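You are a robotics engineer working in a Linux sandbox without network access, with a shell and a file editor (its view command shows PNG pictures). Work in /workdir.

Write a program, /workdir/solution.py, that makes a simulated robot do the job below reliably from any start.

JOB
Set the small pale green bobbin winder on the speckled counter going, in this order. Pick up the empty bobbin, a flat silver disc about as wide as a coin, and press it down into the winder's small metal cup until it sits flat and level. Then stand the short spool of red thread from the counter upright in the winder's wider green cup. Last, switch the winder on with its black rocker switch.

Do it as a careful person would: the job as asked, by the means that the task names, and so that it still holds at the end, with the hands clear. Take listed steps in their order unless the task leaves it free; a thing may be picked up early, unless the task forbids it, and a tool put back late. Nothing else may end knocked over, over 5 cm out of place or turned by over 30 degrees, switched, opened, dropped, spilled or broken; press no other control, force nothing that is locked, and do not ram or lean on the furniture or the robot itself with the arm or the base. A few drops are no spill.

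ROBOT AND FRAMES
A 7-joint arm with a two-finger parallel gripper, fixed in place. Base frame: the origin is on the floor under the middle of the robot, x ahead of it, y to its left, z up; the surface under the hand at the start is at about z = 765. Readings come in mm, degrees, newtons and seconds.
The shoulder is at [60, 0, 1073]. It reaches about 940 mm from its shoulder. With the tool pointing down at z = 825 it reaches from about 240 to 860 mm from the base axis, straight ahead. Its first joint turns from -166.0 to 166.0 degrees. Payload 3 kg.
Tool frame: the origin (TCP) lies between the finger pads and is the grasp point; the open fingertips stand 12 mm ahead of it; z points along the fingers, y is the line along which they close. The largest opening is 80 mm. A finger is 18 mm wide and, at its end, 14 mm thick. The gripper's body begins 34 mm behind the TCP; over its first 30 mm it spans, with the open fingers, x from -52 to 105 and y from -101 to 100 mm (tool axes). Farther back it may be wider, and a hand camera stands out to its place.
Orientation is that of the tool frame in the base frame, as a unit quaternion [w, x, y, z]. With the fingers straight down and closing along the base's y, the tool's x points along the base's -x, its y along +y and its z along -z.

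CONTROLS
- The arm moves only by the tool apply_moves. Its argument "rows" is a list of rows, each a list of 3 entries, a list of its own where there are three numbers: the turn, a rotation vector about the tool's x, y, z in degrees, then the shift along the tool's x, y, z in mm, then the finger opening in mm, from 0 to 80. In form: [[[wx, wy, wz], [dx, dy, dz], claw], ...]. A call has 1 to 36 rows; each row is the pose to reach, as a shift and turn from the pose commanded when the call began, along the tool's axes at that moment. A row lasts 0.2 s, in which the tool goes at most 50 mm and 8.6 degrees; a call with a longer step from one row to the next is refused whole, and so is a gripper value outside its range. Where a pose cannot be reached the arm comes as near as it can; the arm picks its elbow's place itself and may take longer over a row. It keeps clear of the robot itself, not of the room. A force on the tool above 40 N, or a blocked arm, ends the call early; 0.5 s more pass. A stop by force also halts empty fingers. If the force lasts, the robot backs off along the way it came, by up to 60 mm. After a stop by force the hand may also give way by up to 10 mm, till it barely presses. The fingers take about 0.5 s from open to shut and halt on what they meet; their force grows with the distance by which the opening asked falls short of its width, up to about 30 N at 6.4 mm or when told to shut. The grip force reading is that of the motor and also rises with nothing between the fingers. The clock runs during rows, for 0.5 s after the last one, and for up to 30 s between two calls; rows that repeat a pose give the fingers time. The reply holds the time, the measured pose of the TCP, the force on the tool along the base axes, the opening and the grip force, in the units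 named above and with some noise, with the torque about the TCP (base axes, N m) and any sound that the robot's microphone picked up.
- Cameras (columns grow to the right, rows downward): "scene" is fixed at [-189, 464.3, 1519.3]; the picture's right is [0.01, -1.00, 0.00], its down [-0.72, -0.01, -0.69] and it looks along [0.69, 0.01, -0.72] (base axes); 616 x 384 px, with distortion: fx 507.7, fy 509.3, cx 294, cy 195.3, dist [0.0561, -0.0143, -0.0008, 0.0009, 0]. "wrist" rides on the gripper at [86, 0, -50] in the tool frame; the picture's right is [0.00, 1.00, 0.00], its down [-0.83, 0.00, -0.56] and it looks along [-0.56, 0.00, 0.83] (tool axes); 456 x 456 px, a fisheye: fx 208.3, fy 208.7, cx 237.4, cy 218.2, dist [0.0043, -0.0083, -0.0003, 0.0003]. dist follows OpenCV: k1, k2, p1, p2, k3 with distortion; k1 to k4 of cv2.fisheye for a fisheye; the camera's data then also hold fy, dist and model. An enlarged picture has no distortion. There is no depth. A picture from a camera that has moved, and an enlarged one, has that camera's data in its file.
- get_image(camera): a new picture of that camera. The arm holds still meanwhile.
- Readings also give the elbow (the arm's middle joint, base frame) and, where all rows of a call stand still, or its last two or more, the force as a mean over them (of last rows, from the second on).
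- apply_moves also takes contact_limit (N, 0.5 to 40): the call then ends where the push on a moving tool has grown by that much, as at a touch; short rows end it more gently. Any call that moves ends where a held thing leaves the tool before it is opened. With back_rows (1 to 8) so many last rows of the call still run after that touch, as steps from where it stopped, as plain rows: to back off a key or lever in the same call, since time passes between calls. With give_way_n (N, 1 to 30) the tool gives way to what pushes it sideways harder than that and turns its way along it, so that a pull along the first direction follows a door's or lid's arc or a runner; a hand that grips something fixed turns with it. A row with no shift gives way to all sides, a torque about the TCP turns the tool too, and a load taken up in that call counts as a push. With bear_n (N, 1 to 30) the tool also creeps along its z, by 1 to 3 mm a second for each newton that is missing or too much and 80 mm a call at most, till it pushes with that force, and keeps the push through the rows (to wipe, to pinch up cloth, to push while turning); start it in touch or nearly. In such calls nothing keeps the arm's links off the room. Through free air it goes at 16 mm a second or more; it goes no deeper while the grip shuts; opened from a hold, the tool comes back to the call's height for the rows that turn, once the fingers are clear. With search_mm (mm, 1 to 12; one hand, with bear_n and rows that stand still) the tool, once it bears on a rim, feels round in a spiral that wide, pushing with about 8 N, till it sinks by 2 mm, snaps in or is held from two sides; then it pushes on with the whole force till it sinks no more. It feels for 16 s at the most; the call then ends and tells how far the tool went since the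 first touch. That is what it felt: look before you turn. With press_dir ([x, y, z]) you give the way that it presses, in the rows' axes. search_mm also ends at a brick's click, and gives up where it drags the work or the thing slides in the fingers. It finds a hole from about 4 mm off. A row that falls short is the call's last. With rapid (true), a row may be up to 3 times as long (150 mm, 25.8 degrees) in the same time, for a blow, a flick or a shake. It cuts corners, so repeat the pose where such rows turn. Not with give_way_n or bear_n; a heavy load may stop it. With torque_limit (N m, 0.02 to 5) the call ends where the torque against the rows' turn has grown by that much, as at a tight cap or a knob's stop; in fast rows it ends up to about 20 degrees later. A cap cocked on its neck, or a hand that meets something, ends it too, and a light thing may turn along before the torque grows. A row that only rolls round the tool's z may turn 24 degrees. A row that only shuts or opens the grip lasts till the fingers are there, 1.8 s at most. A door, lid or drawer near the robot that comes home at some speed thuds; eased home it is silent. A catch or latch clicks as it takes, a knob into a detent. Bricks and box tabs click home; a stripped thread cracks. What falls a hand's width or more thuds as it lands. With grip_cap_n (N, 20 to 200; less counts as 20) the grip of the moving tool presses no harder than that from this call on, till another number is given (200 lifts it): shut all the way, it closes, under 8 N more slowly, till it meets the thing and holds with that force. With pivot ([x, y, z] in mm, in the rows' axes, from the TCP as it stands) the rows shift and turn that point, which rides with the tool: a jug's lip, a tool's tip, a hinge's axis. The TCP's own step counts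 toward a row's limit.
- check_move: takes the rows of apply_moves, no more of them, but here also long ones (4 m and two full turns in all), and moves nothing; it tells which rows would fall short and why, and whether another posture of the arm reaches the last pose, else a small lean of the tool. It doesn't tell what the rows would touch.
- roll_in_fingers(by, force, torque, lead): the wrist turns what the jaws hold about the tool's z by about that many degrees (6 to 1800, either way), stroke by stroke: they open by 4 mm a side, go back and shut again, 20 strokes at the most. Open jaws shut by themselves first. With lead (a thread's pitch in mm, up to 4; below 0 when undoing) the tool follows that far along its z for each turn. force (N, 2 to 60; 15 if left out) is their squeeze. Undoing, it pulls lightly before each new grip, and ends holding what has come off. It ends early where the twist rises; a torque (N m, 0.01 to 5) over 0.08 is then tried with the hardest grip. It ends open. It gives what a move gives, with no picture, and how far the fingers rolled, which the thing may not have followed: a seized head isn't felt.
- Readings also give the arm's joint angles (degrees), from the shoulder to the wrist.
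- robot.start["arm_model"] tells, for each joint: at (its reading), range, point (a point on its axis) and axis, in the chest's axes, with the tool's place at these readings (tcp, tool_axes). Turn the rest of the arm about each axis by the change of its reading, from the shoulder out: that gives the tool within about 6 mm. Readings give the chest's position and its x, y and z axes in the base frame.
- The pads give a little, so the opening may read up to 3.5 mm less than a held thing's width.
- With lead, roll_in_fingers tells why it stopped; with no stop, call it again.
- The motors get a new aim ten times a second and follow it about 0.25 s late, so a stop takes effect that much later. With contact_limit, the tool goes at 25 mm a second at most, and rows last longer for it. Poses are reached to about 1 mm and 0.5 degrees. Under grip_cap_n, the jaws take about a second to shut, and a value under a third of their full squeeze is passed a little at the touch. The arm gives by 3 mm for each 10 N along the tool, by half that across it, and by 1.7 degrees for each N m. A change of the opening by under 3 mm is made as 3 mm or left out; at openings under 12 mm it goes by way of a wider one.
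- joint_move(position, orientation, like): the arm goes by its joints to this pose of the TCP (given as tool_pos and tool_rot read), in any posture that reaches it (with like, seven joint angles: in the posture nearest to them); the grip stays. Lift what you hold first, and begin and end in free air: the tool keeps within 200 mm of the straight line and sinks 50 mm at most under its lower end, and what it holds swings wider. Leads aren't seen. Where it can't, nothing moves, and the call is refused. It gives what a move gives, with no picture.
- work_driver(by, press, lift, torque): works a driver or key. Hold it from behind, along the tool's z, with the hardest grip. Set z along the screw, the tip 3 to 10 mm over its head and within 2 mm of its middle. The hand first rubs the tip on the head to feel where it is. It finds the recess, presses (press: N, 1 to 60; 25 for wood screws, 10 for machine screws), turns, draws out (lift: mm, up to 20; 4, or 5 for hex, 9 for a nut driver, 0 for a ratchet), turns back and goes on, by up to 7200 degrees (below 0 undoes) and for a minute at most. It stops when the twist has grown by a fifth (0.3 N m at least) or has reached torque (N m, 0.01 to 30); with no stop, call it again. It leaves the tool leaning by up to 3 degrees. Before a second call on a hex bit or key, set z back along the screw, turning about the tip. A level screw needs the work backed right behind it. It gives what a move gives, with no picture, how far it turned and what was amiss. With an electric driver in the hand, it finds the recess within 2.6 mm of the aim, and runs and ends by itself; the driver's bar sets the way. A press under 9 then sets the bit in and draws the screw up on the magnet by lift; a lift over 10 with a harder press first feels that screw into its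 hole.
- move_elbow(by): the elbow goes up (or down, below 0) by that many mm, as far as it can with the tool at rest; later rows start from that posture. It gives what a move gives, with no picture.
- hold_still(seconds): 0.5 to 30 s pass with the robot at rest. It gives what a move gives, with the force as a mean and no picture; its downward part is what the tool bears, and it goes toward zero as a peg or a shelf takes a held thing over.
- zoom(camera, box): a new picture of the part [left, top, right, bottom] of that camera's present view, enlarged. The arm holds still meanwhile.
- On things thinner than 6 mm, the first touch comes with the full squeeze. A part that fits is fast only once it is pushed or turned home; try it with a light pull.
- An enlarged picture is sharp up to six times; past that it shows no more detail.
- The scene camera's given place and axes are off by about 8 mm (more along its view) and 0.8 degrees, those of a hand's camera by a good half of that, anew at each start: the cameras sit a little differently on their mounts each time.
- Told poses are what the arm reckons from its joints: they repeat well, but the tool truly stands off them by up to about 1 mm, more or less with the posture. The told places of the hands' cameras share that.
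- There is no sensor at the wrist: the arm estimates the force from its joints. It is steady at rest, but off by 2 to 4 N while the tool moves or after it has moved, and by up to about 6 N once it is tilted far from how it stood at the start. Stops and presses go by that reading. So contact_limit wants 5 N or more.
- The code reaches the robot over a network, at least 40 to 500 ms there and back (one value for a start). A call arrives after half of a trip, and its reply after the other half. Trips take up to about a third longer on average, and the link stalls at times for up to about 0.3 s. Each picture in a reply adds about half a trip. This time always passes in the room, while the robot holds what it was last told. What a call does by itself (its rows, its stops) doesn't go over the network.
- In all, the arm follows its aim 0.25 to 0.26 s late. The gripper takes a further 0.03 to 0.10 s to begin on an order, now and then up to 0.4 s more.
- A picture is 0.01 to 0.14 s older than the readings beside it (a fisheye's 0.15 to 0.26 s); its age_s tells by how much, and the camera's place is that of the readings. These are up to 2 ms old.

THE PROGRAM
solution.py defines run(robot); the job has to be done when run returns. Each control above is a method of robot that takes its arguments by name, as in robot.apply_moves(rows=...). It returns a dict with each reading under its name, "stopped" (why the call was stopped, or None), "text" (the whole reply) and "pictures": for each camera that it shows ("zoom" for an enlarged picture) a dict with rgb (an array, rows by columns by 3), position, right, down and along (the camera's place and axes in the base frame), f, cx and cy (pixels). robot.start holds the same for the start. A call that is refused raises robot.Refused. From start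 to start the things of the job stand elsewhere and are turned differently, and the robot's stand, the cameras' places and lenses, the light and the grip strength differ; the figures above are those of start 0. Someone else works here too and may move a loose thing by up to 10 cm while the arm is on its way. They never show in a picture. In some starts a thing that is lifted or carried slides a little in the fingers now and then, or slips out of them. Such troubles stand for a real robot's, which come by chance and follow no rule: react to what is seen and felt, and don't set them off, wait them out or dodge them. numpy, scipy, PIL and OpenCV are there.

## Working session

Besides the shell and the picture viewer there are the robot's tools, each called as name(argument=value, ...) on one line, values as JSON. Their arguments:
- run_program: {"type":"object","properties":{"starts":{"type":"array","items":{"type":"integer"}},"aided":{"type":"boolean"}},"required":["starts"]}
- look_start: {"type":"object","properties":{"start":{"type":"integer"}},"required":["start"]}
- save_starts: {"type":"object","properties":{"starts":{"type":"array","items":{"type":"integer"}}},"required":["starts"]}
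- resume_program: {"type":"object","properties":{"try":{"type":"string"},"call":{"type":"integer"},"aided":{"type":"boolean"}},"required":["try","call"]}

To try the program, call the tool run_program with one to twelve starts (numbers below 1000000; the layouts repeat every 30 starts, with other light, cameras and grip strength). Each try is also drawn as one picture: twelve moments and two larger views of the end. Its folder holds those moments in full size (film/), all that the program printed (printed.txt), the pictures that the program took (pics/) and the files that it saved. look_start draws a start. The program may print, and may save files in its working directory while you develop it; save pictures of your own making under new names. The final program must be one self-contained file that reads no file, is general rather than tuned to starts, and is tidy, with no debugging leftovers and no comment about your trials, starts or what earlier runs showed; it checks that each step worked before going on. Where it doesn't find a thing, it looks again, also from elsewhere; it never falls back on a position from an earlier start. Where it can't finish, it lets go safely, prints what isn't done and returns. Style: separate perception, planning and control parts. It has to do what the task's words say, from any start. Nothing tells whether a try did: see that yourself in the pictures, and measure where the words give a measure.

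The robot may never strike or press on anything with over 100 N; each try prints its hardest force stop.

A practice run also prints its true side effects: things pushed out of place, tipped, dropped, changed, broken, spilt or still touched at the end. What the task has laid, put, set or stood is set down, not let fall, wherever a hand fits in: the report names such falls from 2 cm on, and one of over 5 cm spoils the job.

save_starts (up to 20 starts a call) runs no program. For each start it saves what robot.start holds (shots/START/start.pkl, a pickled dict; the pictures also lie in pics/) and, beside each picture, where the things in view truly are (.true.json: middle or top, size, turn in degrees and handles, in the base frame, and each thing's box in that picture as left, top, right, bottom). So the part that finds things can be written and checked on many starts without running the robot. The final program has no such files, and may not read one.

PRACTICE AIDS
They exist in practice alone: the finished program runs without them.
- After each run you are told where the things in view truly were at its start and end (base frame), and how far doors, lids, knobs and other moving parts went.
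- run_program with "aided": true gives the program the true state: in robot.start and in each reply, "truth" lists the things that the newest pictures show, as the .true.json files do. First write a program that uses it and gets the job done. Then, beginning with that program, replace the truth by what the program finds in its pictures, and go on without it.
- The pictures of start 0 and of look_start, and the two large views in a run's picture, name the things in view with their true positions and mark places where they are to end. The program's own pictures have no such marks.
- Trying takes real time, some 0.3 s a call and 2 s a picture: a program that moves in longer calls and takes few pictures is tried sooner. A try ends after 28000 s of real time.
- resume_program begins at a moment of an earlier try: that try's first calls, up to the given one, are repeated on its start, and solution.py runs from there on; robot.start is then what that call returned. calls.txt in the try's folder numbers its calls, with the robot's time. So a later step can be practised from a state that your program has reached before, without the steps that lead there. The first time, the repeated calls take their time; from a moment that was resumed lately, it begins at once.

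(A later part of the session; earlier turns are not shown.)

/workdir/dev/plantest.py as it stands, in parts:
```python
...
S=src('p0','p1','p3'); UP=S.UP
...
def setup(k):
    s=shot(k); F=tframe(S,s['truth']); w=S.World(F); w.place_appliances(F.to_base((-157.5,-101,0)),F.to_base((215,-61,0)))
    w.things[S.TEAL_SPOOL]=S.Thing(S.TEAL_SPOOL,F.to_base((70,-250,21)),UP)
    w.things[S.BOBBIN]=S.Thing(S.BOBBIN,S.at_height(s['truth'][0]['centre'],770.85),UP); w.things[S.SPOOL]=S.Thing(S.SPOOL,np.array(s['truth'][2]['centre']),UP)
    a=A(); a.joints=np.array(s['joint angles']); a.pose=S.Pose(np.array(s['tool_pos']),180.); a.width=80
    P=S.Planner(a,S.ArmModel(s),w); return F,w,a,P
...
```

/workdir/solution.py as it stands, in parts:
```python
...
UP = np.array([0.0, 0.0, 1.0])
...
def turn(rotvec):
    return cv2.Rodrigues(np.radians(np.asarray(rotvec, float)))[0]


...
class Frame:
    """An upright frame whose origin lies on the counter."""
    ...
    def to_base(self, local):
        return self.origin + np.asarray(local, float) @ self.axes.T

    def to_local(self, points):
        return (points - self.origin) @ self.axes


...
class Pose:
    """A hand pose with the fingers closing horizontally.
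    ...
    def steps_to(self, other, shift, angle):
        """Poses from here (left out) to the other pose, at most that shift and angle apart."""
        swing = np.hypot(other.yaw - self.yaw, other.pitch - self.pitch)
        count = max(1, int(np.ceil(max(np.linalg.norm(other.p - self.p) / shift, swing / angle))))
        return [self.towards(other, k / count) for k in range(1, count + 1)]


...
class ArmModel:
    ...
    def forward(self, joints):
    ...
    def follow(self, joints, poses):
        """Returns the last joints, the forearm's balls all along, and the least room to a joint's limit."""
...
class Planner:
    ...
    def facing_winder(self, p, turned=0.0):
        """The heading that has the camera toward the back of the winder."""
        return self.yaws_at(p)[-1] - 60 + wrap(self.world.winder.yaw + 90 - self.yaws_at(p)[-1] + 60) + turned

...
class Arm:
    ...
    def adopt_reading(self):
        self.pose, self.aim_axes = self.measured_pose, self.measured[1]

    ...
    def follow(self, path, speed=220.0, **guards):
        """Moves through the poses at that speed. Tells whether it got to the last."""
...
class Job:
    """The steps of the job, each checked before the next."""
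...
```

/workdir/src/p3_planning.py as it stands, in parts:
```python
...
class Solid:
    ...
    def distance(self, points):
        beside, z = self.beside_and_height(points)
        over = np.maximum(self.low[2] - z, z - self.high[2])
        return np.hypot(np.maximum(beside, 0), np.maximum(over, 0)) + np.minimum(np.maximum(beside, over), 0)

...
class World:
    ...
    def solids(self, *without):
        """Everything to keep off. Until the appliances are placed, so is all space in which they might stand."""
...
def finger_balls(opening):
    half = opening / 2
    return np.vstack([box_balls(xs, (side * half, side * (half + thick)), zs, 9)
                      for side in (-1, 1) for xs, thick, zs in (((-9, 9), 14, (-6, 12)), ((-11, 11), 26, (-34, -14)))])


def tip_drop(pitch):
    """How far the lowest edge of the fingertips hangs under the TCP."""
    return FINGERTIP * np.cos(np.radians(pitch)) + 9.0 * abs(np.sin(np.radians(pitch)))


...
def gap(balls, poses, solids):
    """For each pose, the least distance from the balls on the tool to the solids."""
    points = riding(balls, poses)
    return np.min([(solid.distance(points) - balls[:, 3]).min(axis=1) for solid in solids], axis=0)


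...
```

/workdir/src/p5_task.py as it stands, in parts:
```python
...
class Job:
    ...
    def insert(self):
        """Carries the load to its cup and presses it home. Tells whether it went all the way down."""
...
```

```bash
cd /workdir && cat dev/exp_posture.py; cat runs/005_start7/printed.txt | cut -c1-250 | head -50
```

```text
import sys; sys.path.insert(0,'dev')
exec(''.join(open(f'src/{n}.py').read() for n in('p0_head','p1_geometry','p3_planning')))
import pickle,json
from base import wframe,quatR
def solids(F):
    return [Solid(F,(-570,-165),(-215,40),(0,74)),Solid(F,(-570,-172),(-165,-35),(0,285)),Solid(F,(-172,-145),(-138,-62),(182,258)),Solid(F,(-262,-208),(-188,-165),(123,177)),Solid(F,(-280,-280),(-90,-90),(0,328),25)]
for i in (21,10,1,0,11,9,20,4):
    s=pickle.load(open(f'shots/{i}/start.pkl','rb')); t=json.load(open(f'shots/{i}/pics/000_scene.true.json'))['things']
    o,RW,yaw=wframe(t); F=Frame(o,yaw); A=ArmModel(s); q=np.array(s['joint angles']); p0=Pose(np.array(s['tool_pos']),180.)
    y0=180+wrap(yaw-90-180); sv=Pose(F.to_base((20,-250,300)),y0)
    q,_,room=A.follow(q,p0.steps_to(sv,30,8)); print(i,F.to_local(np.zeros(3))[:2].round(),q.round(),room)
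    for dy in (-30,0,30,60,180):
        out=[]
        for pitch in (0,-10,-20,-30):
            g=Pose(F.to_base((-35,10,74)),y0+dy,pitch if dy<90 else -pitch)
            q1,b,room=A.follow(q,sv.steps_to(g,30,8)); b=b[-1]
            out.append('%4.0f/%4.0f/j3 %3.0f'%(room,min((S.distance(b[:,:3])-b[:,3]).min() for S in solids(F)),q1[2]))
        print('   ',dy,' | '.join(out))
go [ 380.  325. 1065.] -> [379.9, 325.2, 1065.5] None [1.5, -0.3, 1.5] 43.9 0.0 [41.7, -15.3, 3.6, 136.3, 1.1, 59.0, 44.5] []
go [380. 325. 825.] -> [380.1, 324.5, 824.3] None [1.8, 0.1, 0.5] 43.9 0.1 [40.5, 13.6, 4.4, 145.6, -3.0, 20.9, 47.5] []
go [380.  325.  782.5] -> [379.9, 325.3, 782.7] None [1.8, 1.2, 0.9] 43.9 0.0 [41.4, 20.8, 3.2, 144.2, -4.4, 15.1, 49.1] []
go [380.  325.  782.5] -> [379.8, 325.3, 782.8] None [1.5, 0.7, 1.2] 43.9 0.1 [41.3, 20.8, 3.3, 144.2, -4.5, 15.1, 48.7] []
b_pre_f [('empty bobbin', [-155.0, -380.0, 6.0], 0, None), ('thread spool', [179.0, -379.0, 21.0], 0, None), ('bobbin winder power switch', [-0.0, -25.0, 48.0], None, -7.0), ('thread spool', [70.0, -250.0, 21.0], 0, None), ('bobbin winder', [0.0, 0.0
go [379.8 325.3 782.8] -> [379.8, 325.3, 782.8] None [1.4, 0.6, 1.2] 19.4 31.5 [41.3, 20.8, 3.3, 144.2, -4.5, 15.1, 48.7] []
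time_s: 8.2
tool_pos: [379.8, 325.3, 782.8]
tool_rot: [0.0, 0.0, 1.0, 0.0]
force: [1.4, 0.6, 1.2]
mean force: [1.48, 0.62, 1.22]
wrist_torque: [-0.06, 0.15, 0.05]
gripper_width: 19.4
finger_force: 31.5
joint angles: [41.3, 20.8, 3.3, 144.2, -4.5, 15.1, 48.7]
elbow: [199.2, 128.8, 1339.0]
joints allow a turn about the tool's z of: [120.0, -300.0]
chest position: [-0.0, 0.0, 1073.0]
chest axes: [[1.0, 0.0, 0.0], [0.0, 1.0, 0.0], [0.0, 0.0, 1.0]]
b_grasp_f [('empty bobbin', [-155.0, -380.0, 6.0], 0, None), ('thread spool', [179.0, -379.0, 21.0], 0, None), ('bobbin winder power switch', [-0.0, -25.0, 48.0], None, -7.0), ('thread spool', [70.0, -250.0, 21.0], 0, None), ('bobbin winder', [0.0, 0
go [380. 325. 855.] -> [379.8, 325.1, 854.3] None [1.1, 0.0, -0.7] 19.4 30.9 [39.8, 8.7, 5.4, 145.9, -1.9, 25.5, 46.8] []
b_lift_f [('empty bobbin', [-155.0, -380.0, 77.0], 0, None), ('thread spool', [179.0, -379.0, 21.0], 0, None), ('bobbin winder power switch', [-0.0, -25.0, 48.0], None, -7.0), ('thread spool', [70.0, -250.0, 21.0], 0, None), ('thread spool', [-280.0,
go [765. 132. 855.] -> [765.4, 130.6, 855.3] None [0.5, 0.6, 0.7] 19.4 31.0 [13.6, 44.4, -3.9, 84.9, 3.5, 50.8, 8.6] []
go [765.  132.  838.5] -> [765.1, 132.9, 839.5] None [1.2, -0.1, 1.2] 19.4 30.8 [13.7, 46.0, -3.8, 84.7, 3.6, 49.5, 8.7] []
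go [765.  132.  838.5] -> [764.9, 131.6, 837.8] None [0.8, 0.4, 2.4] 19.4 31.4 [13.6, 46.1, -3.8, 84.8, 3.6, 49.3, 8.6] []
b_over_f [('empty bobbin', [38.0, 5.0, 61.0], 0, None), ('thread spool', [179.0, -379.0, 21.0], 0, None), ('bobbin winder power switch', [-0.0, -25.0, 48.0], None, -7.0), ('bobbin winder spindle cup', [38.0, 5.0, 46.0], None, 0.0), ('bobbin winder', 
go [765.  132.  831.5] -> [765.3, 133.0, 831.8] None [0.6, -0.7, 0.8] 19.4 30.9 [13.6, 46.8, -3.7, 84.5, 3.6, 48.9, 8.7] []
  creep z 66.1 [1.0, -0.4, 0.6] [-0.05, 0.12, 0.05] None []
  creep z 66.1 [1.0, -0.4, 0.6] [-0.05, 0.12, 0.06] None []
  creep z 65.0 [0.6, -0.3, 0.7] [-0.12, 0.13, -0.03] None []
  creep z 63.8 [1.1, -0.8, 0.3] [-0.04, 0.08, 0.0] None []
  creep z 63.8 [1.1, -0.8, 0.2] [-0.04, 0.08, 0.0] None []
  creep z 63.5 [1.1, -0.8, 2.1] [-0.05, 0.06, -0.03] None []
  creep z 63.5 [1.4, -0.7, 2.4] [-0.06, 0.05, -0.04] None []
  creep z 63.5 [0.3, -0.9, 4.5] [-0.07, 0.07, -0.04] None []
  creep z 63.5 [0.0, -0.7, 4.7] [0.05, 0.16, -0.04] None []
  creep z 63.5 [0.3, 0.5, 6.1] [0.02, 0.13, 0.0] None []
  creep z 63.5 [0.5, 0.3, 6.1] [0.01, 0.13, 0.0] None []
  creep z 63.5 [-1.0, -1.0, 8.2] [-0.01, 0.15, 0.01] None []
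  creep z 63.5 [0.4, -1.3, 9.3] [-0.02, 0.14, 0.01] None []
  creep z 63.5 [0.5, -1.1, 9.2] [0.0, 0.14, 0.0] None []
b_in_f [('empty bobbin', [38.0, 6.0, 52.0], 0, None), ('thread spool', [179.0, -379.0, 21.0], 0, None), ('bobbin winder power switch', [-0.0, -25.0, 48.0], None, -7.0), ('bobbin winder spindle cup', [38.0, 5.0, 46.0], None, -0.4), ('bobbin winder', [
go [765.9 132.8 830.5] -> [765.7, 132.7, 828.5] None [2.4, -0.1, 6.1] 19.4 31.0 [13.5, 47.2, -3.6, 84.3, 3.7, 48.6, 8.6] []
go [765.7 132.7 828.5] -> [765.4, 132.8, 825.7] None [1.5, 0.2, 1.1] 40.5 0.2 [13.5, 47.4, -3.6, 84.4, 3.7, 48.3, 8.6] []
b_rel_f [('empty bobbin', [38.0, 5.0, 52.0], 0, None), ('thread spool', [179.0, -379.0, 21.0], 0, None), ('bobbin winder power switch', [-0.0, -25.0, 48.0], None, -7.0), ('bobbin winder spindle cup', [38.0, 5.0, 46.0], None, -1.3), ('bobbin winder', 
go [765. 132. 875.] -> [764.5, 131.8, 874.7] None [0.7, 0.0, 0.5] 40.5 0.0 [13.6, 42.5, -3.8, 85.1, 3.4, 52.5, 8.7] []
b_after_f [('empty bobbin', [38.0, 5.0, 52.0], 0, None), ('thread spool', [179.0, -379.0, 21.0], 0, None), ('bobbin winder power switch', [-0.0, -25.0, 48.0], None, -7.0), ('bobbin winder spindle cup', [38.0, 5.0, 46.0], None, -1.3), ('bobbin winder'
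go [765.  132.  837.7] -> [764.8, 132.2, 837.6] None [1.1, 0.3, 0.2] 0.0 21.3 [13.7, 46.2, -3.7, 84.5, 3.1, 49.6, 9.0] []
  creep z 71.6 [1.3, 0.8, 0.4] [-0.13, 0.02, 0.0] None []
  creep z 70.6 [1.5, 0.4, 0.6] [0.09, 0.05, 0.14] None []
```

```bash
cd /workdir && cat > dev/exp_swivel.py <<'EOF'
def swivel(M,j,pose,amount):
    for _ in range(int(abs(amount)/3)):
        tcp,tool,points,axes=M.forward(j); J=np.vstack([np.cross(axes,tcp-points).T/1000,axes.T]); n=np.linalg.svd(J)[2][-1]
        n=n*np.sign(n[2]) ; j=M.follow(j+n/np.abs(n).max()*3*np.sign(amount),[pose])[0]
    return j
def run(robot):
    np.set_printoptions(precision=1,suppress=True,linewidth=200)
    job=Job(robot); arm=job.arm; M=job.planner.model; t=robot.start['truth']
    F=Frame(np.array(t[1]['top'])-turn(UP*t[1]['yaw'])@[38,5,0],t[1]['yaw'])
    def go(p,yaw,pitch):
        g=Pose(F.to_base(p),job.planner.facing_winder(F.to_base(p),yaw),pitch); pred=M.follow(arm.joints,arm.pose.steps_to(g,25,10))[0]
        arm.follow([g]); print('go',p,arm.joints,'pred',pred,arm.reading['time_s'])
    job.world.winder=F
    go((20,-250,345),-90,0); go((20,-200,200),-70,10)
    for am in(36,-72,36):
        like=swivel(M,arm.joints,arm.pose,am)
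        r=robot.joint_move(position=arm.reading['tool_pos'],orientation=arm.reading['tool_rot'],like=like.tolist()); arm.reading=r; print(am,like,'->',arm.joints,r['time_s'],F.to_local(arm.position),r['stopped'],r['text'][-150:].replace('\n','|')); arm.adopt_reading()
        go((30,-100,150),-70,10); go((20,-200,200),-70,10)
    for by in(-30,-30,100):
        r=robot.move_elbow(by=by); arm.reading=r; print('elbow',by,arm.joints,r['elbow'],r['time_s'],F.to_local(arm.position),r['text'][-150:].replace('\n','|'))
EOF
cat src/p*.py dev/exp_swivel.py > solution.py
```

```text
(no output)
```

run_program(starts=[94], aided=true)

```text
start 94: the program ran to its end; ended at 25 s after 14 calls; force stops 0; side effects: none; picture: runs/013_start94/film.png
truly, at the start (base frame, mm): empty bobbin middle [688.0, 200.0, 771.0], turned -112.0 degrees; bobbin winder bobbin seat top [765.0, 82.0, 811.0], turned -90.0 degrees; thread spool middle [386.0, -74.0, 786.0], turned -89.0 degrees; bobbin winder spool holder top [770.0, 155.0, 808.0], turned -90.0 degrees; bobbin winder power switch middle [735.0, 120.0, 813.0], turned to -7.0 degrees (shut -7.0, open 7.0); sewing machine handwheel middle [660.0, 276.0, 985.0], turned to 0.0 degrees (shut 0.0, open 360.0); sewing machine stitch dial middle [590.0, 355.0, 915.0], turned to 0.0 degrees (shut 0.0, open 70.0); thread spool middle [670.0, 400.0, 1071.0], turned 0.0 degrees; sewing machine middle [673.0, 490.0, 915.0], turned -90.0 degrees; sewing machine power switch middle [660.0, 285.0, 805.0], turned to -7.0 degrees (shut -7.0, open 7.0); sewing machine foot lever middle [660.0, 559.0, 933.0], turned to 0.2 degrees (shut 0.0, open 40.0); thread spool middle [510.0, 50.0, 786.0], turned 0.0 degrees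; sewing machine reverse button middle [607.0, 640.0, 985.0], slid to -0.0 (shut 0.0, open 3.0); leather bookmark middle [420.0, 520.0, 766.0], turned -90.0 degrees; sewing machine start button middle [607.0, 640.0, 950.0], slid to -0.0 (shut 0.0, open 3.0)
truly, at the end (base frame, mm): empty bobbin middle [688.0, 200.0, 771.0], turned -112.0 degrees; bobbin winder bobbin seat top [765.0, 82.0, 811.0], turned -90.0 degrees; thread spool middle [386.0, -74.0, 786.0], turned -89.0 degrees; bobbin winder spool holder top [770.0, 155.0, 808.0], turned -90.0 degrees; bobbin winder power switch middle [735.0, 120.0, 813.0], turned to -7.0 degrees (shut -7.0, open 7.0); thread spool middle [510.0, 50.0, 786.0], turned 0.0 degrees; bobbin winder spindle cup middle [765.0, 82.0, 811.0], turned to 0.0 degrees (shut 0.0, open 360.0); sewing machine stitch dial middle [590.0, 355.0, 915.0], turned to 0.0 degrees (shut 0.0, open 70.0); laminator reverse button middle [700.0, -95.0, 858.0], slid to -0.0 (shut 0.0, open 3.0); sewing machine power switch middle [660.0, 285.0, 805.0], turned to -7.0 degrees (shut -7.0, open 7.0); bobbin winder middle [760.0, 120.0, 794.0], turned -90.0 degrees; card in a laminating pouch middle [520.0, -230.0, 795.0], turned -90.0 degrees; sewing machine middle [673.0, 490.0, 915.0], turned -90.0 degrees; laminator middle [690.0, -230.0, 810.0], turned -90.0 degrees; bobbin winder cord middle [938.0, 88.0, 796.0]; bobbin winder plug middle [1016.0, 70.0, 925.0], turned -90.0 degrees
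truly, parts that move: bobbin winder power switch turns from -7 (shut) to 7 (open) degrees: -7 at the start, -7 to -7 on the way, -7 at the end; sewing machine handwheel turns from 0 (shut) to 360 (open) degrees: 0 at the start, 0 to 0 on the way, 0 at the end; sewing machine stitch dial turns from 0 (shut) to 70 (open) degrees: 0 at the start, 0 to 0 on the way, 0 at the end; sewing machine power switch turns from -7 (shut) to 7 (open) degrees: -7 at the start, -7 to -7 on the way, -7 at the end; sewing machine foot lever turns from 0 (shut) to 40 (open) degrees: 0.2 at the start, 0.2 to 0.2 on the way, 0.2 at the end; sewing machine reverse button slides from 0 (shut) to 3 (open) mm: -0 at the start, -0 to -0 on the way, -0 at the end; sewing machine start button slides from 0 (shut) to 3 (open) mm: -0 at the start, -0 to -0 on the way, -0 at the end; laminator reverse button slides from 0 (shut) to 3 (open) mm: -0 at the start, -0 to -0 on the way, -0 at the end
-17.8 -21.1 130.7  -6.9  66.2 -71.8] 3.2
go (20, -200, 200) [ 34.3   1.9 -20.7 133.9 -13.5  44.4 -86.6] pred [ 35.3   1.7 -21.7 134.  -13.5  44.  -86.8] 4.9
36 [ -1.7   1.6  15.3 134.  -14.9  44.3 -85.7] -> [  7.9   1.9   5.8 133.9 -14.7  44.4 -85.7] 6.8 [  19.8 -200.   198.6] None 9, -14.7, 44.4, -85.7]|elbow: [150.0, 20.9, 1385.9]|chest position: [0.0, 0.0, 1072.8]|chest axes: [[1.0, 0.0, 0.0], [0.0, 1.0, 0.0], [0.0, 0.0, 1.0]]
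go (30, -100, 150) [  6.4  20.8   4.1 115.3 -16.6  43.8 -87.5] pred [  6.5  20.7   4.  115.5 -16.6  43.3 -87.7] 8.2
go (20, -200, 200) [  7.4   1.7   6.3 133.9 -14.7  44.5 -85.7] pred [  7.5   1.6   6.1 134.  -14.6  44.2 -86. ] 9.7
-72 [ 79.2   3.8 -65.7 134.2  -9.5  43.5 -89.6] -> [ 72.4   3.6 -58.9 133.7 -10.2  44.4 -89. ] 12.4 [  20.1 -199.7  199.8] None 7, -10.2, 44.4, -89.0]|elbow: [146.1, 38.1, 1385.9]|chest position: [0.0, 0.0, 1072.8]|chest axes: [[1.0, 0.0, 0.0], [0.0, 1.0, 0.0], [0.0, 0.0, 1.0]]
go (30, -100, 150) [  55.1   29.1  -47.   115.8   16.4   42.9 -109.5] pred [  54.7   29.2  -46.6  115.5   15.9   43.2 -109.3] 13.9
go (20, -200, 200) [ 74.9   2.9 -61.4 134.5 -10.6  43.1 -88.6] pred [ 78.4   3.7 -65.  134.2  -9.6  43.5 -89.5] 15.3
36 [ 38.9   1.7 -25.4 134.  -13.3  44.  -86.9] -> [ 57.2   1.8 -43.7 134.5 -12.4  43.4 -87.3] 17.3 [  19.8 -200.8  200. ] None 5, -12.4, 43.4, -87.3]|elbow: [146.1, 27.8, 1387.0]|chest position: [0.0, 0.0, 1072.8]|chest axes: [[1.0, 0.0, 0.0], [0.0, 1.0, 0.0], [0.0, 0.0, 1.0]]
go (30, -100, 150) [  45.4   25.4  -36.6  115.7    7.2   42.2 -103.4] pred [  46.8   25.8  -38.1  115.8    8.4   42.3 -104.4] 18.8
go (20, -200, 200) [ 55.8   2.2 -42.3 134.1 -12.4  43.7 -87.3] pred [ 58.    2.2 -44.5 134.1 -12.2  43.9 -87.7] 20.2
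elbow -30 [  99.3   25.1  -86.5  133.6   21.3   45.6 -111.5] [118.9, 150.2, 1357.1] 22.2 [  19.6 -199.6  199.8] -111.5]|elbow: [118.9, 150.2, 1357.1]|chest position: [0.0, 0.2, 1072.8]|chest axes: [[1.0, 0.0001, 0.0], [-0.0001, 1.0, -0.0001], [0.0, 0.0001, 1.0]]
elbow -30 [  99.8   36.5  -88.3  132.3   35.3   50.6 -121.2] [108.8, 201.1, 1326.1] 23.4 [  19.9 -199.6  199.9] 50.6, -121.2]|elbow: [108.8, 201.1, 1326.1]|chest position: [0.0, -0.1, 1072.8]|chest axes: [[1.0, 0.0, 0.0], [0.0, 1.0, 0.0002], [0.0, -0.0002, 1.0]]
elbow 100 [ 95.   10.8 -81.7 134.3   0.9  43.  -96.9] [135.1, 77.9, 1380.9] 24.9 [  20.5 -199.5  200. ] roached as far as the arm can: row 1|chest position: [0.0, -0.1, 1072.8]|chest axes: [[1.0, -0.0001, 0.0], [0.0001, 1.0, 0.0001], [0.0, -0.0001, 1.0]]
```

```bash
cd /workdir && cat > dev/handmap.py <<'EOF'
import sys; sys.path.insert(0,'dev')
from plantest import *
F,w,a,P=setup(4); del w.things[S.BOBBIN],w.things[S.SPOOL]
kind=S.BOBBIN if sys.argv[1]=='b' else S.SPOOL
balls=S.HAND_BALLS; fb=S.finger_balls(2*kind.radius+12)
yaws=F.yaw+np.arange(0,360,10.); 
for y in range(120,-330,-20):
    row=''
    for x in range(-260,300,15):
        c=F.to_base((x,y,kind.height/2))
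        if min(s.distance(c) for s in w.solids('counter'))<kind.radius: row+='###'; continue
        best=-99
        for pitch in(20,0,40,10,30,-10):
            poses=[S.Pose(c+UP*(kind.free_foot-kind.height/2+S.tip_drop(pitch)+u),yaw,pitch) for yaw in yaws for u in(0,52)]
            g=np.minimum(S.gap(balls[::2],poses,w.solids()),S.gap(fb,poses,w.solids('counter'))+4).reshape(-1,2).min(axis=1).max(); best=max(best,g)
            if best>12: break
        row+='  .' if best>12 else '  +' if best>=4 else '%3d'%max(best,-99)
    print('%4d'%y,row,flush=True)
print('    ',''.join('%3d'%(x//10) if x%30==10 else '   ' for x in range(-260,300,15)))
EOF
export OMP_NUM_THREADS=1; (python dev/handmap.py b > /tmp/a.txt &  python dev/handmap.py s > /tmp/b.txt; wait); cat /tmp/a.txt /tmp/b.txt
```

```text
 120  -8 -7 -6 -5 -2  0  1  1  1  1  1  +  +  +  +  +  1  0  0  1  3  3  3  +  +  .  .  .  +  3  3 -3##################
 100  -1 -1 -1 -1 -1 -1  0  +  +  +  +  +  +  +  +  +  +  +  +  +  +  +  +  +  +  .  .  .  +  +  +  0##################
  80  -1 -1 -1  0  0  0  0  +  +  +  +  +  +  +  3  0  +  +  +  +  +  +  +  .  .  .  .  .  .  .  +  1##################
  60  -1  0  0  0  2  3  +  +  +  +  +  +  +  +  +  +  +  +  +  +  +  +  +  .  .  .  .  .  .  .  .  +##################
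  40 ########################  +  3  +  +  +##############################  .  .  .  .  .  .  .  .  3##################
  20 ########################  +  3  +  +  +##############################  .  .  .  .  .  .  +  3  0##################
   0 ########################  +  3  2  +  +##############################  .  .  .  .  +  +  2  2#####################
 -20 ########################  2  3  1  +  +##############################  .  .  +  +  +  +  2########################
 -40 ######################## -5 -1  3  +  +##############################  .  .  +  +  +  +  2########################
 -60 ########################-13 -5  +  1  +  +  +  +  +  +  +  +  +  +  .  .  .  .  .  +  +  2########################
 -80 ########################-20 -5  +  +  +  +  .  .  .  .  .  .  .  .  .  .  .  .  .  .  +  2########################
-100 ########################-20 -5  +  .  .  .  .  .  .  .  .  .  .  .  .  .  .  .  .  .  +  2########################
-120 ########################-20 -5  +  .  .  .  .  .  .  .  .  .  .  .  .  .  .  .  .  .  +  2########################
-140 ########################-16 -5  +  .  .  .  .  .  .  .  .  .  .  .  .  .  .  .  .  .  +  2  2#####################
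-160 ######################## -7  0  +  .  .  .  .  .  .  .  .  .  .  .  .  .  .  .  .  .  .  +  3  0##################
-180 ########################  3  .  .  .  .  .  .  .  .  .  .  .  .  .  .  .  .  .  .  .  .  .  .  3##################
-200 ########################  .  .  .  .  .  .  .  .  .  .  .  .  .  .  .  .  .  .  .  .  .  .  .  +##################
-220 ########################  .  .  .  .  .  .  .  .  .  .  .  .  .  .  .  .  .  .  .  .  .  .  .  +##################
-240   0  0  0  0  1  +  .  .  .  .  .  .  .  .  .  .  .  .  .  .  .#########  .  .  .  .  .  .  .  +##################
-260   .  .  .  .  .  .  .  .  .  .  .  .  .  .  .  .  .  .  .  .  .#########  .  .  .  .  .  .  .  .##################
-280   .  .  .  .  .  .  .  .  .  .  .  .  .  .  .  .  .  .  .  .  .  .  .  .  .  .  .  .  .  .  .  .##################
-300   .  .  .  .  .  .  .  .  .  .  .  .  .  .  .  .  .  .  .  .  .  .  .  .  .  .  .  .  .  .  .  .##################
-320   .  .  .  .  .  .  .  .  .  .  .  .  .  .  .  .  .  .  .  .  .  .  .  .  .  .  .  .  .  .  .  .##################
     -26   -23   -20   -17   -14   -11    -8    -5    -2     1     4     7    10    13    16    19    22    25    28   
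 120  -4 -4 -4  0  0  0  3  3  3  3  +  +  +  +  +  +  +  +  +  +  +  +  +  +  .  .  .  .  +  +  + -2##################
 100  -4 -4 -2 -2 -2 -2 -1  0  3  +  +  +  +  +  +  +  +  +  .  +  +  .  .  .  .  .  .  .  .  .  +  0##################
  80  -5 -5 -5 -5 -5 -4  0  +  +  +  .  .  +  +  +  +  +  +  +  .  +  .  .  .  .  .  .  .  .  .  +  1##################
  60  -1 -1 -1 -1 -1 -1  0  +  +  .  +  +  +  +  +  +  3  +  2  +  +  +  .  .  .  .  .  .  .  .  .  +##################
  40 ########################  +  +  +  .  .##############################  .  .  .  .  .  .  .  .  2##################
  20 ########################  .  +  .  .  +##############################  .  .  .  .  .  .  .  + -1##################
   0 ########################  +  +  +  .  +##############################  .  .  .  .  +  .  .########################
 -20 ########################  +  +  +  .  +##############################  .  .  .  .  +  .  +########################
 -40 ######################## -4  0  3  +  .##############################  .  .  .  +  .  .  +########################
 -60 ########################-13 -5  0  +  +  +  +  +  +  +  +  +  +  +  .  .  .  .  .  +  .  +########################
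 -80 ########################-20 -5 -1  .  +  .  .  .  .  .  .  .  .  .  .  .  .  .  .  .  .  +########################
-100 ########################-20 -5 -1  .  .  .  .  .  .  .  .  .  .  .  .  .  .  .  .  .  .  +########################
-120 ########################-19 -5 -1  .  .  .  .  .  .  .  .  .  .  .  .  .  .  .  .  .  .  +########################
-140 ########################-15 -5  2  .  .  .  .  .  .  .  .  .  .  .  .  .  .  .  .  .  .  .########################
-160 ######################## -7  0  +  .  .  .  .  .  .  .  .  .  .  .  .  .  .  .  .  .  .  .  + -1##################
-180 ########################  3  .  .  .  .  .  .  .  .  .  .  .  .  .  .  .  .  .  .  .  .  .  .  2##################
-200 ########################  .  .  .  .  .  .  .  .  .  .  .  .  .  .  .  .  .  .  .  .  .  .  .  +##################
-220 ########################  .  .  .  .  .  .  .  .  .  .  .  .  .  .  .  .  .  .  .  .  .  .  .  +##################
-240   +  +  +  +  +  +  .  .  .  .  .  .  .  .  .  .  .  .  .  .  .#########  .  .  .  .  .  .  .  +##################
-260   .  .  .  .  .  .  .  .  .  .  .  .  .  .  .  .  .  .  .  .  .#########  .  .  .  .  .  .  .  .##################
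-280   .  .  .  .  .  .  .  .  .  .  .  .  .  .  .  .  .  .  .  .  .  .  .  .  .  .  .  .  .  .  .  .##################
-300   .  .  .  .  .  .  .  .  .  .  .  .  .  .  .  .  .  .  .  .  .  .  .  .  .  .  .  .  .  .  .  .##################
-320   .  .  .  .  .  .  .  .  .  .  .  .  .  .  .  .  .  .  .  .  .  .  .  .  .  .  .  .  .  .  .  .##################
     -26   -23   -20   -17   -14   -11    -8    -5    -2     1     4     7    10    13    16    19    22    25    28   
```

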